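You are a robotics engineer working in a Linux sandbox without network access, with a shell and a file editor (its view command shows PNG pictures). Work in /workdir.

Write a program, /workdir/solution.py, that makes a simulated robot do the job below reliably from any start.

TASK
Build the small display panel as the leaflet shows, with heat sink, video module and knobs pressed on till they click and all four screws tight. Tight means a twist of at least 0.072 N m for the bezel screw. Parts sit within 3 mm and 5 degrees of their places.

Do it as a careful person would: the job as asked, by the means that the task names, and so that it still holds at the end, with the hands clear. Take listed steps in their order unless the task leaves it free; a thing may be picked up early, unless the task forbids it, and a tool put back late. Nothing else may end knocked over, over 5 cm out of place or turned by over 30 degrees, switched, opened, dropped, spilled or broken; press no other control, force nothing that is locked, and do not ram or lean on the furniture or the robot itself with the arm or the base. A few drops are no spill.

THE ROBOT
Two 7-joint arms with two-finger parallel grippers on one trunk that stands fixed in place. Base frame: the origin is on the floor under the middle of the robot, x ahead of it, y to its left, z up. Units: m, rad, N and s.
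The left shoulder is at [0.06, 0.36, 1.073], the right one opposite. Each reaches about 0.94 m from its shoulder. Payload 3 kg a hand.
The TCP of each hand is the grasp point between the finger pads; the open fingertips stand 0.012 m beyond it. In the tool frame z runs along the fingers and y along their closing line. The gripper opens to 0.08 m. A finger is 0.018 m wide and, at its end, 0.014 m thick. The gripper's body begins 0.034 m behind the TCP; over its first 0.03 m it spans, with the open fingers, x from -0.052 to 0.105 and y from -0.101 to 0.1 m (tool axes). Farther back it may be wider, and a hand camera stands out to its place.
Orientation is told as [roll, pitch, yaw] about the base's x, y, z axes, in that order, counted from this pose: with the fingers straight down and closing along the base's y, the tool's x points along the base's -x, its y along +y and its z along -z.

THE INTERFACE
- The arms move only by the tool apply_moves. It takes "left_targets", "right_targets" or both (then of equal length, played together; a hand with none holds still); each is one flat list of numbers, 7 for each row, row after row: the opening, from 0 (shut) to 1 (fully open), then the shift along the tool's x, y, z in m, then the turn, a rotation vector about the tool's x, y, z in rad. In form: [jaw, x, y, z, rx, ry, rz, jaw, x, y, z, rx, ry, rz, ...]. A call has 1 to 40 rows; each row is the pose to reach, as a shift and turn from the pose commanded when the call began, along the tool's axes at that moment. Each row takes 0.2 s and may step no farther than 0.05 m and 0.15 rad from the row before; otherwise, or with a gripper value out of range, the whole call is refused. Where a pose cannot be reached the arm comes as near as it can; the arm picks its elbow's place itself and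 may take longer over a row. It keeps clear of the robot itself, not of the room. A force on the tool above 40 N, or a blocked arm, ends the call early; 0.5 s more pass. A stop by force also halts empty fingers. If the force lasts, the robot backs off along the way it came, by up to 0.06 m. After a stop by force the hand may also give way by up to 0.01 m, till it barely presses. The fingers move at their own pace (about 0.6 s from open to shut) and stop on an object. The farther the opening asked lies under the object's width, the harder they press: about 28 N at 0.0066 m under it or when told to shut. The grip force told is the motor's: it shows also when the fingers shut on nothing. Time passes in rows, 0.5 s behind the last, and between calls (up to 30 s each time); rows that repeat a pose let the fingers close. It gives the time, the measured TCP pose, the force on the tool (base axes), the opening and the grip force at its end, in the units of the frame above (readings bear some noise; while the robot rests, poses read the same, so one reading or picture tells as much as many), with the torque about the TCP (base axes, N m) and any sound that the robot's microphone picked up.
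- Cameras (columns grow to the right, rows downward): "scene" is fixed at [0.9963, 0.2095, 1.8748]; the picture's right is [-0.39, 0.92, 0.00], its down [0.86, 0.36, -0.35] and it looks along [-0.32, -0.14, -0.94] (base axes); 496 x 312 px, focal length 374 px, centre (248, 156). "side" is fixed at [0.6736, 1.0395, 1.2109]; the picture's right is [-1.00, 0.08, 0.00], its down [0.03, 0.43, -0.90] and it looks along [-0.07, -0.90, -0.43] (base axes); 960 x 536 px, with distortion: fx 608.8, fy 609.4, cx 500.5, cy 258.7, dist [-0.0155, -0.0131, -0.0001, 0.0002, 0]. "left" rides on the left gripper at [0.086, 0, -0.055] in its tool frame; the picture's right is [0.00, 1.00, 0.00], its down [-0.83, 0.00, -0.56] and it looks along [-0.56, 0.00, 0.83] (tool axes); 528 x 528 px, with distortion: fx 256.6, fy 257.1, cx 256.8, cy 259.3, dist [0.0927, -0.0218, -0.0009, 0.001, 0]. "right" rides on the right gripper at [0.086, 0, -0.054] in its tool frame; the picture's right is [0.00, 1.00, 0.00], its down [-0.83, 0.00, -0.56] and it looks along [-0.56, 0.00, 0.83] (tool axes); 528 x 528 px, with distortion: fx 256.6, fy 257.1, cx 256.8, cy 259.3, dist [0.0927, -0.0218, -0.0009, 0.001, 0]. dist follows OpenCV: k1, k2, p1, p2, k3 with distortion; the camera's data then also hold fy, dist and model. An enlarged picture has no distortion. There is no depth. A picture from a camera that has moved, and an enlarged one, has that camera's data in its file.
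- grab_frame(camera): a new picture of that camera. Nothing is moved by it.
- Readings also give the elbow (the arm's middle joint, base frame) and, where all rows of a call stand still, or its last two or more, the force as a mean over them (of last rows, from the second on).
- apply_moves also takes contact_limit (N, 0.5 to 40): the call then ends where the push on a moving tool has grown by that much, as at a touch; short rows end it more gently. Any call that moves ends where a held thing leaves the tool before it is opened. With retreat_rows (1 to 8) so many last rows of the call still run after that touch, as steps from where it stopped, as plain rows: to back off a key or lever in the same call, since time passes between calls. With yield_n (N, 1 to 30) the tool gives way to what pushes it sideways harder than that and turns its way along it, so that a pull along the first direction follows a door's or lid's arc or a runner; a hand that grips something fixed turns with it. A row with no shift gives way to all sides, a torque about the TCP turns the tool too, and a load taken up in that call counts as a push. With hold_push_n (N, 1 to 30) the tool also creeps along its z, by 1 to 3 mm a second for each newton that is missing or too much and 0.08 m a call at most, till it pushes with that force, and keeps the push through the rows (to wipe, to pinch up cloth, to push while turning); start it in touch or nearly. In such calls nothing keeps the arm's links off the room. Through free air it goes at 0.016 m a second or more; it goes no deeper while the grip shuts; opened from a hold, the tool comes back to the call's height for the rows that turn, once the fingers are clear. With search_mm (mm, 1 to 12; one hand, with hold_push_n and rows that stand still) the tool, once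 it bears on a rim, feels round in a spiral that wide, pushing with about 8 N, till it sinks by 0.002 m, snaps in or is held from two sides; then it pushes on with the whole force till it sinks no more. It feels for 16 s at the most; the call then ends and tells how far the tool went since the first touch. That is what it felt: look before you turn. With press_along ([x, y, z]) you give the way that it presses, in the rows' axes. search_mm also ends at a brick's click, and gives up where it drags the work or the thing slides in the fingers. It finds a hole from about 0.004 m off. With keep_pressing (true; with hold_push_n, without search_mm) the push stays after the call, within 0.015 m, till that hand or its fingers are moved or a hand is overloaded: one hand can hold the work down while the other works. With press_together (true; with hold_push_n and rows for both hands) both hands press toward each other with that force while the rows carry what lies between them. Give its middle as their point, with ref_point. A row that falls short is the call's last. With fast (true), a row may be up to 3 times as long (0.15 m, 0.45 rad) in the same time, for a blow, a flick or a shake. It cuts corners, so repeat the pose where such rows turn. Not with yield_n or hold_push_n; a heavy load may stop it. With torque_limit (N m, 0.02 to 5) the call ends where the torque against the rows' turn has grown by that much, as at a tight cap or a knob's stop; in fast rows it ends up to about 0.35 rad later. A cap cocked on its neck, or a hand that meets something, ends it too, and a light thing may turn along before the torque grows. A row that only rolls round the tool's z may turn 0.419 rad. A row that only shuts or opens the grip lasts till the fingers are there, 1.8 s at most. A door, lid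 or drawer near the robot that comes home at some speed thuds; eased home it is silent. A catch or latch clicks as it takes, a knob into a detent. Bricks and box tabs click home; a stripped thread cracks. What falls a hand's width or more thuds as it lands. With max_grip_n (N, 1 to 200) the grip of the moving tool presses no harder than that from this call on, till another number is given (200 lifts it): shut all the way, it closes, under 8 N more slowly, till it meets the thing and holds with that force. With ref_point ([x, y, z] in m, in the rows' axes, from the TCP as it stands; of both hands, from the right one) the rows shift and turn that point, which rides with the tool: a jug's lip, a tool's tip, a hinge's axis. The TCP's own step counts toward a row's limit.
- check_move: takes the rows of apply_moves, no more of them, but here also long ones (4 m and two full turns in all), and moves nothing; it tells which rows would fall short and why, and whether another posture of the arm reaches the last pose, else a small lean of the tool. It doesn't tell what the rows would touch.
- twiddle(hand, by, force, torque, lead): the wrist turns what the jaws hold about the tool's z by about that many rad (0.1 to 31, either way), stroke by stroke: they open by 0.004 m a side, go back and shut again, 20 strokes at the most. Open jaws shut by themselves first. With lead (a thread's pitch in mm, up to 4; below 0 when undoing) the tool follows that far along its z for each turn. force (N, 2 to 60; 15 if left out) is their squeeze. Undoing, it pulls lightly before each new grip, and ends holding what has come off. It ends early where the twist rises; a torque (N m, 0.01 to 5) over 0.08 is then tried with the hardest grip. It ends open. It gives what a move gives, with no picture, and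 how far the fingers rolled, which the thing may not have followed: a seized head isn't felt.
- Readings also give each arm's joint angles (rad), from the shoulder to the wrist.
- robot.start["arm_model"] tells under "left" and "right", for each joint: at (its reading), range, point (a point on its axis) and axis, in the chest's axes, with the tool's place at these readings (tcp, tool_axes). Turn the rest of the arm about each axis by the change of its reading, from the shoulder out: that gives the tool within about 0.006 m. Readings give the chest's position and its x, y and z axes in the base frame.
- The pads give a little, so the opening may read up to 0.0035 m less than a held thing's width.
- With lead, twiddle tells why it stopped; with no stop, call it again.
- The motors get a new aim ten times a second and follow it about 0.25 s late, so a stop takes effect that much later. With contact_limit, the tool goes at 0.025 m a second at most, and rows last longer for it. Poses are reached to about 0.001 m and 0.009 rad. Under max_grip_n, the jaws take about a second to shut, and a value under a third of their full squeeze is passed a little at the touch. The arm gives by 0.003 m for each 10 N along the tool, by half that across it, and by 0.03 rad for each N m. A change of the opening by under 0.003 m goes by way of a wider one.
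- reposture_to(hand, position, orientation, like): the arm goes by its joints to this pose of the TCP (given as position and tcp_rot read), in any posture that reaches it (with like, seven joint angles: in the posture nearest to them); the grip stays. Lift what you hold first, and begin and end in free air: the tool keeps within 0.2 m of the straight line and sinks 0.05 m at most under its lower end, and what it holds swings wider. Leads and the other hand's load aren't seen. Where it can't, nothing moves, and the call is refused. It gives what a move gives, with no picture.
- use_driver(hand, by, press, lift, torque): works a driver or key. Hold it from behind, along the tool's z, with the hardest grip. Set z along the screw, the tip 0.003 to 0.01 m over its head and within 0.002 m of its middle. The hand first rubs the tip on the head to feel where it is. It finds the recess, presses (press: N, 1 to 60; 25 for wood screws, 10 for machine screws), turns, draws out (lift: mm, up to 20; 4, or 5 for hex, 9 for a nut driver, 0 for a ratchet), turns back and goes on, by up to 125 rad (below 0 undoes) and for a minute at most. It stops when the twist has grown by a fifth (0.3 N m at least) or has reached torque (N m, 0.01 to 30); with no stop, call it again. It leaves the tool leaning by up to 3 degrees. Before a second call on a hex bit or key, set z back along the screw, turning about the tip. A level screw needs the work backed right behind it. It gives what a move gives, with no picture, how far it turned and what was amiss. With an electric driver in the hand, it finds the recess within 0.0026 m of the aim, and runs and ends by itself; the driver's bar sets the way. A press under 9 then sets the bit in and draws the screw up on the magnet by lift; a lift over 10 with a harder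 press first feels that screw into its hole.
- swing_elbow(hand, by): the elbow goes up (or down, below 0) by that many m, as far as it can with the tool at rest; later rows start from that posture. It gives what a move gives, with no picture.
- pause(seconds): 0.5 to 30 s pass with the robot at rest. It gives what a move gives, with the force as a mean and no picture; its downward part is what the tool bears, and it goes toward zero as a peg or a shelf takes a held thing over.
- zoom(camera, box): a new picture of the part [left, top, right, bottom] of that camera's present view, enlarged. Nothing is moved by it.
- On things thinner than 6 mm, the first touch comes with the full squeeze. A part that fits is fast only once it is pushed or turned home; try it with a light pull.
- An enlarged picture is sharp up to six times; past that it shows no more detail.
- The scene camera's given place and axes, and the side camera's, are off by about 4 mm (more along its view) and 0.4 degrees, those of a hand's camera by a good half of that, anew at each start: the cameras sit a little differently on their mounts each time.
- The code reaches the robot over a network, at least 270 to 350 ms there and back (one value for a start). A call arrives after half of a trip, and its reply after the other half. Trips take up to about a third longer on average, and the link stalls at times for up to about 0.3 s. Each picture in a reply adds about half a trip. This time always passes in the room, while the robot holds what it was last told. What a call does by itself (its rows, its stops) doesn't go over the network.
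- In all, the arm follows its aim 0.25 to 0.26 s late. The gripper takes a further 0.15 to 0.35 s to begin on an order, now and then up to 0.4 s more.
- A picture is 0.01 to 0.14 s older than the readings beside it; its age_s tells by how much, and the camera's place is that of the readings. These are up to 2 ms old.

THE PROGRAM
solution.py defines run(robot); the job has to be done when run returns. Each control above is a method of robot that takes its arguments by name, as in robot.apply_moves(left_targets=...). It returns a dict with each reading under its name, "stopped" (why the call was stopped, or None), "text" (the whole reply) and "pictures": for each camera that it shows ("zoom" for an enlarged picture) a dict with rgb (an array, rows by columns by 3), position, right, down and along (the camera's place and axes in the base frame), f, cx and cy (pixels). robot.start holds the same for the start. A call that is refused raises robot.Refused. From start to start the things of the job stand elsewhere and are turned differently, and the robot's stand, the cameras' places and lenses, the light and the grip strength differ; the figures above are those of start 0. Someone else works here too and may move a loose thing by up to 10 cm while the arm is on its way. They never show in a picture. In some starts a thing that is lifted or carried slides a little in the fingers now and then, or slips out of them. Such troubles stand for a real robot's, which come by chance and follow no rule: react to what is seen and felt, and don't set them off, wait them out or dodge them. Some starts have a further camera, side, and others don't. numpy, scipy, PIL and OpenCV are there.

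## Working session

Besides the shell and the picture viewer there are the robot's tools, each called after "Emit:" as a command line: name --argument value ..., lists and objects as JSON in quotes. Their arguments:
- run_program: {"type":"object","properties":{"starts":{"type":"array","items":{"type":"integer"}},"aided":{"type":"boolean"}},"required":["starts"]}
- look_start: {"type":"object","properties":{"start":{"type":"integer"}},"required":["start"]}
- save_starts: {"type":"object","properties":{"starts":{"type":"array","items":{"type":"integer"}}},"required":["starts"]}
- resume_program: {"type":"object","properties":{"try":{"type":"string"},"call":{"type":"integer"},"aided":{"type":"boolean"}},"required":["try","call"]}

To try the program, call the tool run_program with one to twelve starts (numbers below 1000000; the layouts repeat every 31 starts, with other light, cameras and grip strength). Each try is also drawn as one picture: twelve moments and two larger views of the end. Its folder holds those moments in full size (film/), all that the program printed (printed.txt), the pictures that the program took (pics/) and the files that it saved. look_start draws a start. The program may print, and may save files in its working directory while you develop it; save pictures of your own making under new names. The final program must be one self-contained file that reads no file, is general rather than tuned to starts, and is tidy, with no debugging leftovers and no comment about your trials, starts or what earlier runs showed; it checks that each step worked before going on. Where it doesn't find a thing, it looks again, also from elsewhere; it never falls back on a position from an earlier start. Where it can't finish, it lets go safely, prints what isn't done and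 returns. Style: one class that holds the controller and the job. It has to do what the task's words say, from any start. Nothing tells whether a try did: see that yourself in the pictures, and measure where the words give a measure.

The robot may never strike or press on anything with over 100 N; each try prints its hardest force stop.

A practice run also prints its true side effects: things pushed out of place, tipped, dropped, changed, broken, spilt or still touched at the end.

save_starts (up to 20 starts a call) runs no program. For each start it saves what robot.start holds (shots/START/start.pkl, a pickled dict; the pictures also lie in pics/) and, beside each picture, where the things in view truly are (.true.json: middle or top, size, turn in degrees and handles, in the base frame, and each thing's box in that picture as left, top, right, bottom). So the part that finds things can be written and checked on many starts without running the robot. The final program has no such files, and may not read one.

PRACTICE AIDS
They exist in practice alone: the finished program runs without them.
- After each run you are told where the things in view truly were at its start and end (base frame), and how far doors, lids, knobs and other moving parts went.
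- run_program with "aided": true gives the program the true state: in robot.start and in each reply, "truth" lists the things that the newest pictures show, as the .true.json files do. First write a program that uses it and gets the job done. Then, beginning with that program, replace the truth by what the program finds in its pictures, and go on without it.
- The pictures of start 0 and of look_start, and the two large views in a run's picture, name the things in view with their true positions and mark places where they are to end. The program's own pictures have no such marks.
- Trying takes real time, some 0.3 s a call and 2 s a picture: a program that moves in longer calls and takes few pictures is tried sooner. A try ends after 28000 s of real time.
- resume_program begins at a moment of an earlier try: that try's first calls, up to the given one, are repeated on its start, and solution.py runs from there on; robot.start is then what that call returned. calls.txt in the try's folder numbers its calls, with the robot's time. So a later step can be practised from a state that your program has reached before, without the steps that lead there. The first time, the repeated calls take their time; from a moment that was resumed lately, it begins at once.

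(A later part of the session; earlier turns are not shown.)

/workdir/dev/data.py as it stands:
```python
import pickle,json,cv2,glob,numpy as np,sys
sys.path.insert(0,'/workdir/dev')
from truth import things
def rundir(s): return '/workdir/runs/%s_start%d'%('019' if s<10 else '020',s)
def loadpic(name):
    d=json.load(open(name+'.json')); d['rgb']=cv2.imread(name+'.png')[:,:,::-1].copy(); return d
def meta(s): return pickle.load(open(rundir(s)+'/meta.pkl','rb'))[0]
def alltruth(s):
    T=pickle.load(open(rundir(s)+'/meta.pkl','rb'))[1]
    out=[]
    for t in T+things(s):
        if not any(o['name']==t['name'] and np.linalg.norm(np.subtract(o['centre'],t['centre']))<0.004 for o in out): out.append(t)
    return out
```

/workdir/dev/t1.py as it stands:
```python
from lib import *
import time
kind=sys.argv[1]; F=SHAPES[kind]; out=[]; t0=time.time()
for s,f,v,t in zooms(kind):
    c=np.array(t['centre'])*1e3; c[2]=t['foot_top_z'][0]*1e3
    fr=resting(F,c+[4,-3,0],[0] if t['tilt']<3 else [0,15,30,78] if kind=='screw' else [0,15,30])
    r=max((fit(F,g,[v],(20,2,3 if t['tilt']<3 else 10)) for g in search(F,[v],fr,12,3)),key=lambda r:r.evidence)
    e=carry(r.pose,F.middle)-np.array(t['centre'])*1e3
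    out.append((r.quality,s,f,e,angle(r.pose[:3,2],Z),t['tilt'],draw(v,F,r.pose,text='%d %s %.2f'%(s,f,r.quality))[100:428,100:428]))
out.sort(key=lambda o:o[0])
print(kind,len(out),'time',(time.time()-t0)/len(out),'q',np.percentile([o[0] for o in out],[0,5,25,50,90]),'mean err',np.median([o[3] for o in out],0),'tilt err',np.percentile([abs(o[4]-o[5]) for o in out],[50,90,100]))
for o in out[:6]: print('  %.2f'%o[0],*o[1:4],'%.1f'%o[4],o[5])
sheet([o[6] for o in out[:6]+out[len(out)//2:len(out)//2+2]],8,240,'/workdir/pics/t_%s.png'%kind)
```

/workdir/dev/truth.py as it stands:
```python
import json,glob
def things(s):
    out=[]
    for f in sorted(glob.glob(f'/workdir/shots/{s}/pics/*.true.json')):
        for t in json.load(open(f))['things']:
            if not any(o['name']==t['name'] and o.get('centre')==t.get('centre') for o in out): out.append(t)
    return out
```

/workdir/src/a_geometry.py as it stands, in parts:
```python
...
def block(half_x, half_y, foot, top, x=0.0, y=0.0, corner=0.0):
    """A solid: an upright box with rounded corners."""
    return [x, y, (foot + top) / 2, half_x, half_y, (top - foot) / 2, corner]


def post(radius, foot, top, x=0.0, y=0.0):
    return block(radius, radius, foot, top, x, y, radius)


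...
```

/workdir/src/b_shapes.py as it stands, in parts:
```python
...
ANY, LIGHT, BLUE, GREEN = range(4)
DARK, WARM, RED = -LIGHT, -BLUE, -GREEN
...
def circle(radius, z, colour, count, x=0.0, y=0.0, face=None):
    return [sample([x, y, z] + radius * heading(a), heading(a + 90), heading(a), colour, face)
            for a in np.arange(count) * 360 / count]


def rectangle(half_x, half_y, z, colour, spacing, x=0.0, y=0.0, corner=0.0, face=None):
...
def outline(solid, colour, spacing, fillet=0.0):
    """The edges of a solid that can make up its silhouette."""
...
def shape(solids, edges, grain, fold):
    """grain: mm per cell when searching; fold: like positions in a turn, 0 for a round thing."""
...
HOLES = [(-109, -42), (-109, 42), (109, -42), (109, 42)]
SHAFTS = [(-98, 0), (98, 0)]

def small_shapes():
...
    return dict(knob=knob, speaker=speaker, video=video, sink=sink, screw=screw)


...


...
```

```bash
cd /workdir && python - <<'EOF'
s=open('src/b_shapes.py').read()
s=s[:s.index("def small_shapes():")]+'''def small_shapes():
    body, cap = post(14.7, 1, 13.8), post(14.65, 13.8, 18)
    knob = shape([post(14.8, 0, 18)], outline(body, DARK, 3) + outline(cap, ANY, 2.5, 1)
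                 + circle(14.65, 13.8, LIGHT, 48, face=-Z), 0.8, 0)
    speaker = shape([post(17, 0, 15)], outline(post(16.9, 0.1, 15), ANY, 3) + circle(15.4, 15, DARK, 48), 0.6, 0)
    body, plug = block(13.05, 20.1, 5.1, 13.1, corner=1), block(4, 14, 0, 14)
    video = shape([body, plug], outline(body, BLUE, 3) + rectangle(8.15, 13.22, 14, WARM, 2), 1.2, 2)
    pins = [edge for x, y in product(np.linspace(-13.58, 13.58, 6), repeat=2)
            for edge in rectangle(1.42, 1.42, 13, LIGHT, 3, x, y)]
    sink = shape([block(15, 15, 0, 13)], pins + rectangle(14.8, 14.8, 0.2, ANY, 2.5, face=-Z), 0.6, 4)
    head, shank = post(4.55, 11.9, 15.4), post(2.38, 0.6, 12)
    screw = shape([head, post(2.4, 0, 12)], outline(head, ANY, 0.8, 1) + outline(shank, ANY, 1.2), 0.35, 0)
    return dict(knob=knob, speaker=speaker, video=video, sink=sink, screw=screw)


def large_shapes():
    plate = block(48, 27, 0, 1.6, corner=2)
    marks = (circle(4, 1.6, WARM, 16, 42, 14) + circle(4, 1.6, WARM, 16, -42, -21)
             + rectangle(11.15, 11.15, 2.8, RED, 4, -18) + outline(block(6.57, 16.45, 1.6, 6.1, 23), LIGHT, 3))
    board = shape([plate, block(6.57, 16.45, 1.6, 6.1, 23), block(1, 17.5, 1.6, 6.1, -1.5),
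                   block(1, 17.5, 1.6, 6.1, -34.5), block(3, 13, 1.6, 10, -44, 5)],
                  outline(plate, GREEN, 4) + marks, 1.6, 1)
    body = block(78, 28, 0, 9.3)
    display = shape([body], outline(body, ANY, 8) + rectangle(76.2, 26.1, 9.3, BLUE, 4), 2, 2)
    bars = [block(125, 16.3, 0, 6, 0, y, 8) for y in (-41.7, 41.7)] + [block(28.7, 50, 0, 6, x) for x in (-96.3, 96.3)]
    bezel = shape(bars, outline(block(125, 58, 0, 6, corner=10), DARK, 10) + rectangle(69.5, 27.5, 6.3, LIGHT, 6)
                  + rectangle(67.5, 25.5, 6.3, DARK, 6), 2.2, 2)
    return dict(board=board, display=display, bezel=bezel)


def standing_shapes():
    walls = [block(120, 1.5, 0, 39, 0, y) for y in (-56.5, 56.5)] + [block(1.5, 53, 0, 39, x) for x in (-123.5, 123.5)]
    inside = ([block(125, 58, 0, 4, corner=10), post(20.5, 0, 9.5, 51)] + [post(7, 0, 39, *at) for at in HOLES]
              + [block(4.5, 31.5, 0, 35, x) for x in (-77.3, 77.3)] + [post(3, 0, 60, *at) for at in SHAFTS]
              + [block(8, 8, 0, 33, *at) for at in SHAFTS])
    inserts = [edge for at in HOLES for edge in circle(5.5, 39, WARM, 20, *at) + circle(2.6, 39.4, DARK, 10, *at)]
    housing = shape(walls + inside, inserts + rectangle(125, 58, 39.4, DARK, 10, corner=12, face=Z), 1.8, 1)
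    body = block(80, 110, 0, 11, corner=8)
    tray = shape([body], outline(body, DARK, 6, 1), 3, 2)
    body = block(100, 80, 0, 6, corner=8)
    rest = shape([body], outline(body, DARK, 6, 1), 3, 2)
    body = block(40, 25, 0, 70)
    holder = shape([body], outline(body, DARK, 3), 2, 2)
    return dict(housing=housing, tray=tray, rest=rest, holder=holder)


SHAPES = {**small_shapes(), **large_shapes(), **standing_shapes()}
'''
open('src/b_shapes.py','w').write(s)
EOF
cd dev; python - <<'EOF'
from data import *
seen=set()
for s in range(20):
    for t in alltruth(s):
        if t['name'] not in seen and not any(k in t['name'] for k in('knob','speaker','video','sink','bezel screw')): seen.add(t['name']); print({k:v for k,v in t.items() if k not in('box','station')})
EOF
for k in knob video sink screw board display bezel housing; do python t1.py $k | head -3; done; python -c "
import cv2,numpy as np
cv2.imwrite('/workdir/pics/m.png',np.vstack([cv2.imread('/workdir/pics/t_%s.png'%k) for k in 'knob sink screw board display bezel'.split()]))"
```

```text
{'name': 'main board', 'centre': [0.611, 0.381, 0.758], 'size': [0.096, 0.054, 0.011], 'yaw': -98.0, 'tilt': 0, 'foot_top_z': [0.753, 0.764]}
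{'name': 'display module', 'centre': [0.69, 0.371, 0.758], 'size': [0.156, 0.056, 0.01], 'yaw': -98.0, 'tilt': 0, 'foot_top_z': [0.753, 0.763]}
{'name': 'panel bezel', 'centre': [0.83, 0.459, 0.762], 'size': [0.25, 0.116, 0.007], 'yaw': -84.0, 'tilt': 0, 'foot_top_z': [0.759, 0.766]}
{'name': 'display rest', 'centre': [0.65, 0.376, 0.746], 'size': [0.2, 0.16, 0.013], 'yaw': -98.0, 'tilt': 0, 'foot_top_z': [0.74, 0.753]}
{'name': 'bezel rest', 'centre': [0.83, 0.459, 0.749], 'size': [0.2, 0.11, 0.019], 'yaw': -84.0, 'tilt': 0, 'foot_top_z': [0.74, 0.759]}
{'name': 'small parts board', 'centre': [0.657, -0.224, 0.745], 'size': [0.22, 0.16, 0.011], 'yaw': -83.0, 'tilt': 0, 'foot_top_z': [0.74, 0.751]}
{'name': 'electric cross screwdriver', 'centre': [0.864, -0.252, 0.899], 'size': [0.042, 0.042, 0.134], 'yaw': -71.0, 'tilt': 0, 'foot_top_z': [0.832, 0.966]}
{'name': 'film bin', 'centre': [1.163, 0.55, 1.103], 'size': [0.135, 0.177, 0.1], 'yaw': -90.0, 'tilt': 1, 'foot_top_z': [1.052, 1.154]}
{'name': 'panel housing', 'centre': [0.745, 0.09, 0.784], 'size': [0.25, 0.116, 0.06], 'yaw': -90.0, 'tilt': 0, 'foot_top_z': [0.754, 0.814]}
{'name': 'leaflet', 'centre': [0.995, 0.086, 0.873], 'size': [0.42, 0.193, 0.265], 'yaw': -104.0, 'tilt': 0, 'foot_top_z': [0.74, 1.005]}
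{'name': 'way bar (green end pushed in: it drives in; red: o', 'centre': [0.859, -0.253, 0.848], 'moves': 'slides', 'axis': [-0.94, -0.33, -0.01], 'now': 0.005, 'shut_open': [-0.005, 0.005]}
{'name': 'electric cross screwdriver shaft', 'centre': [0.864, -0.252, 0.795], 'moves': 'turns', 'axis': [-0.01, 0.0, 1.0], 'pivot': [0.865, -0.252, 0.746], 'now': 0.0, 'shut_open': [0.0, 360.0]}
{'name': 'tool block', 'centre': [0.865, -0.252, 0.775], 'size': [0.105, 0.07, 0.07], 'yaw': -71.0, 'tilt': 0, 'foot_top_z': [0.74, 0.81]}
{'name': 'cross screwdriver', 'centre': [0.782, -0.24, 0.755], 'size': [0.204, 0.034, 0.031], 'yaw': -90.0, 'tilt': 0, 'foot_top_z': [0.74, 0.771], 'handles': [[0.782, -0.183, 0.755]]}
knob 84 time 0.050528980436779204 q [0.53 0.59 0.71 0.74 0.79] mean err [0.08 0.25 0.25] tilt err [1.68 2.29 6.2 ]
  0.53 14 k27 [-0.76  0.3   0.23] 2.0 0
  0.55 16 k25 [ 1.88 -1.51  0.19] 1.4 0
video 44 time 0.11438455364920876 q [0.78 0.84 0.94 0.96 0.97] mean err [ 0.76 -0.21 -3.53] tilt err [0.65 2.67 8.29]
  0.78 4 k14 [-1.61  0.22 -3.73] 2.7 0
  0.84 11 k12 [ 0.23 -3.04 -4.97] 2.4 0
sink 42 time 0.14010863077072871 q [0.91 0.93 0.95 0.98 0.99] mean err [-0.45  0.32  0.04] tilt err [0.59 1.52 3.5 ]
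  0.91 1 k32 [ 1.56 -0.66 -2.48] 0.3 0
  0.93 10 k15 [ 0.72 -0.72  0.3 ] 0.4 0
screw 165 time 0.06508679967938047 q [0.45 0.62 0.77 0.8  0.86] mean err [ 0.17  0.24 -0.26] tilt err [1.95 2.53 4.69]
  0.45 19 k34 [-1.53 -3.08 -0.29] 1.6 0
  0.54 8 k19 [-5.21 -2.2  -0.39] 0.3 0
board 20 time 0.22305622100830078 q [0.87 0.87 0.89 0.9  0.95] mean err [-0.4  -0.22 -0.95] tilt err [0.9  1.14 1.56]
  0.87 16 k02 [ 2.52 -0.37 -0.24] 0.7 0
  0.87 3 k02 [-0.62  1.14 -3.6 ] 1.0 0
display 20 time 0.1264684796333313 q [0.91 0.93 0.94 0.94 0.95] mean err [ 0.04 -0.35 -1.78] tilt err [0.47 0.71 0.74]
  0.91 16 k03 [ 2.75  0.35 -1.2 ] 0.6 0
  0.93 9 k03 [ 1.57  0.46 -4.73] 0.4 0
bezel 45 time 0.2345888137817383 q [0.71 0.72 0.74 0.76 0.83] mean err [-0.39 -3.94  1.31] tilt err [0.8  2.02 2.86]
  0.71 7 k04 [ 1.17 -4.94  2.32] 0.6 0
  0.72 15 k04 [ -0.61 -10.56  -0.07] 1.0 0
housing 41 time 0.700204436371966 q [0.82 0.83 0.87 0.94 0.98] mean err [-0.27 -0.25 -0.87] tilt err [0.2  0.34 0.56]
  0.82 17 k11 [-1.16 -1.16 -0.91] 0.3 0
  0.83 15 k13 [-2.59 -1.95 -2.39] 0.2 0
```

View /workdir/pics/m.png

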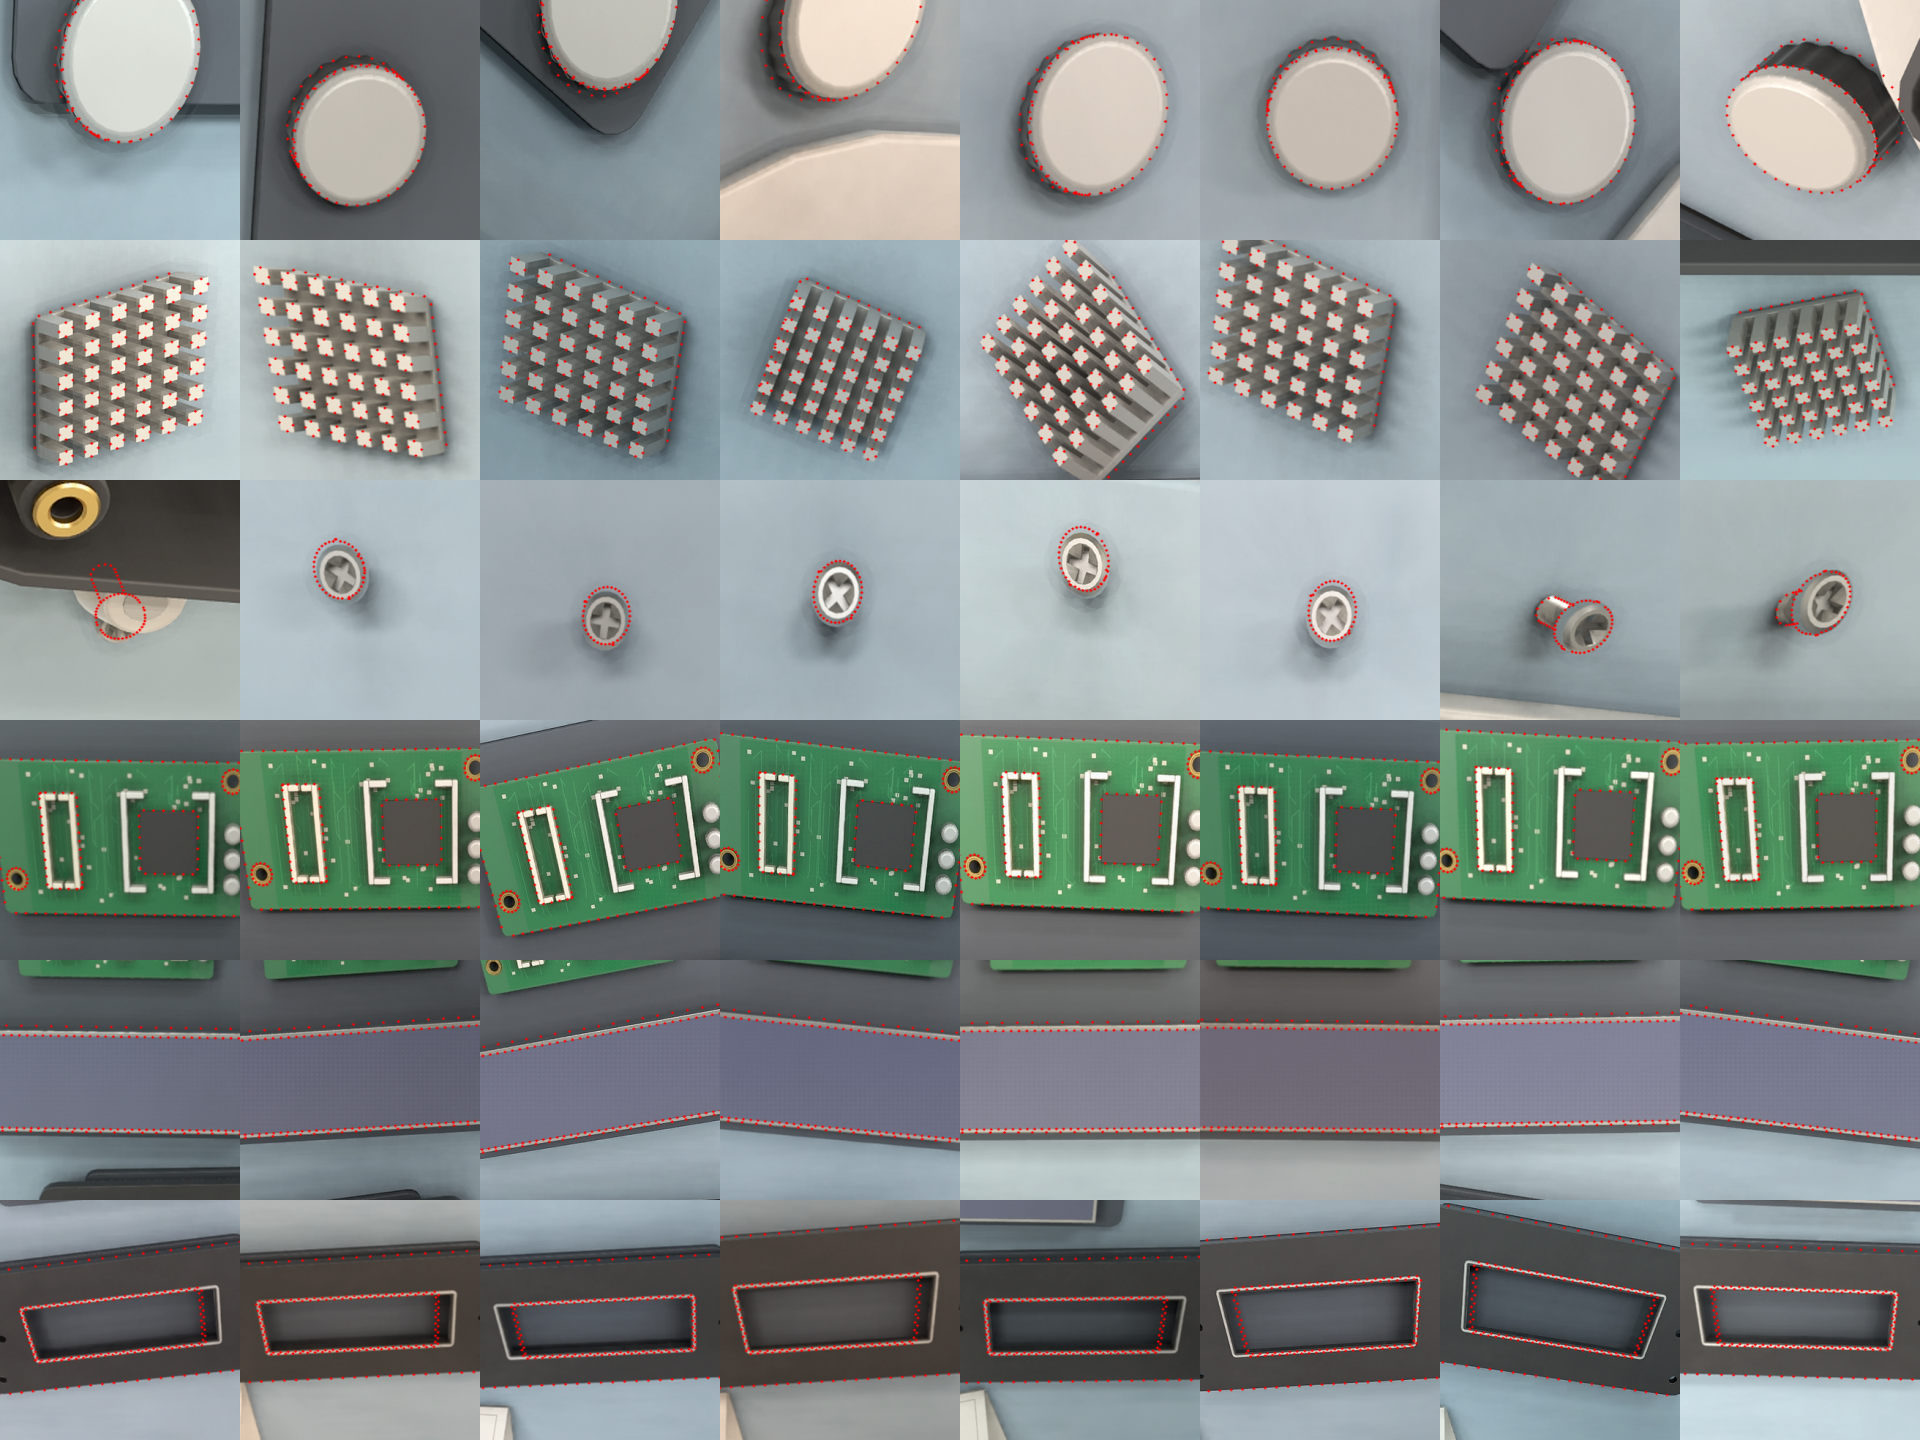

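```bash
cd /workdir; ls; ls src dev; cat src/a_geometry.py
```

```text
dev
pics
runs
shots
solution.py
src
start0
dev:
ba.py
base.py
base2.py
cal0.npy
cal0.py
data.py
lib.py
mont.py
t1.py
t2.py
truth.py
vis.py

src:
a_geometry.py
b_shapes.py
c_vision.py
"""Builds the small display panel with two arms, guided by the hand cameras.

Lengths are in mm and angles in degrees; only the calls to the robot use m and rad.
A pose is a 4x4 matrix. The frame of a thing lies in the middle of its underside.
"""
from itertools import combinations, product
from types import SimpleNamespace as Record

import cv2
import numpy as np
from numpy.lib.stride_tricks import sliding_window_view
from numpy.linalg import inv, norm
from scipy.ndimage import gaussian_filter1d
from scipy.optimize import least_squares
from scipy.spatial.transform import Rotation

# ---------------------------------------------------------------- geometry

X, Y, Z = np.eye(3)


def pose(x=0.0, y=0.0, z=0.0, yaw=0.0, pitch=0.0, roll=0.0):
    frame = np.eye(4)
    frame[:3, :3] = Rotation.from_euler("xyz", [roll, pitch, yaw], degrees=True).as_matrix()
    frame[:3, 3] = x, y, z
    return frame


def shifted(frame, by):
    frame = frame.copy()
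    frame[:3, 3] += by
    return frame


def nudged(frame, step):
    """The frame shifted by step[:3] and turned about its origin by the vector step[3:] (rad)."""
    frame = shifted(frame, step[:3])
    frame[:3, :3] = Rotation.from_rotvec(step[3:]).as_matrix() @ frame[:3, :3]
    return frame


def difference(frame, other):
    """The step that nudges frame to other."""
    turn = Rotation.from_matrix(other[:3, :3] @ frame[:3, :3].T).as_rotvec()
    return np.r_[other[:3, 3] - frame[:3, 3], turn]


def between(frame, other, shift, turn):
    """Poses from frame (left out) to other, at most shift mm and turn degrees apart."""
    step = difference(frame, other)
    count = int(np.ceil(max(norm(step[:3]) / shift, np.degrees(norm(step[3:])) / turn, 1)))
    return [nudged(frame, step * (i + 1) / count) for i in range(count)]


def carry(frame, points):
    return np.asarray(points, float) @ frame[:3, :3].T + frame[:3, 3]


def unit(vector):
    return vector / (norm(vector, axis=-1, keepdims=True) + 1e-12)


def heading(degrees):
    return X * np.cos(np.radians(degrees)) + Y * np.sin(np.radians(degrees))


def bearing(vector):
    return np.degrees(np.arctan2(vector[1], vector[0]))


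def angle(one, other):
    return np.degrees(np.arccos(np.clip(unit(one) @ unit(other), -1, 1)))


def block(half_x, half_y, foot, top, x=0.0, y=0.0, corner=0.0):
    """A solid: an upright box with rounded corners."""
    return [x, y, (foot + top) / 2, half_x, half_y, (top - foot) / 2, corner]


def post(radius, foot, top, x=0.0, y=0.0):
    return block(radius, radius, foot, top, x, y, radius)


def gap(points, solids):
    """Signed distance of each point from the nearest solid."""
    over = np.abs(points[..., None, :] - solids[:, :3]) - solids[:, 3:6]
    a, b, up = over[..., 0] + solids[:, 6], over[..., 1] + solids[:, 6], over[..., 2]
    side = np.hypot(a.clip(0), b.clip(0)) + np.maximum(a, b).clip(None, 0) - solids[:, 6]
    return (np.hypot(side.clip(0), up.clip(0)) + np.maximum(side, up).clip(None, 0)).min(-1)


def skin(solids, spacing):
    """Points spread over the surface of the solids."""
    points = []
    for solid in np.atleast_2d(solids):
        half, corner = solid[3:6], solid[6]
        lines = [np.linspace(-h, h, int(np.ceil(2 * h / spacing)) + 1) for h in half]
        grid = np.array(list(product(*lines)))
        grid = grid[(np.abs(grid) > half - 1e-6).any(1)]
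        core = grid[:, :2].clip(corner - half[:2], half[:2] - corner)
        out = grid[:, :2] - core
        grid[:, :2] = core + unit(out) * norm(out, axis=1, keepdims=True).clip(0, corner)
        points.append(grid + solid[:3])
    return np.vstack(points)
```

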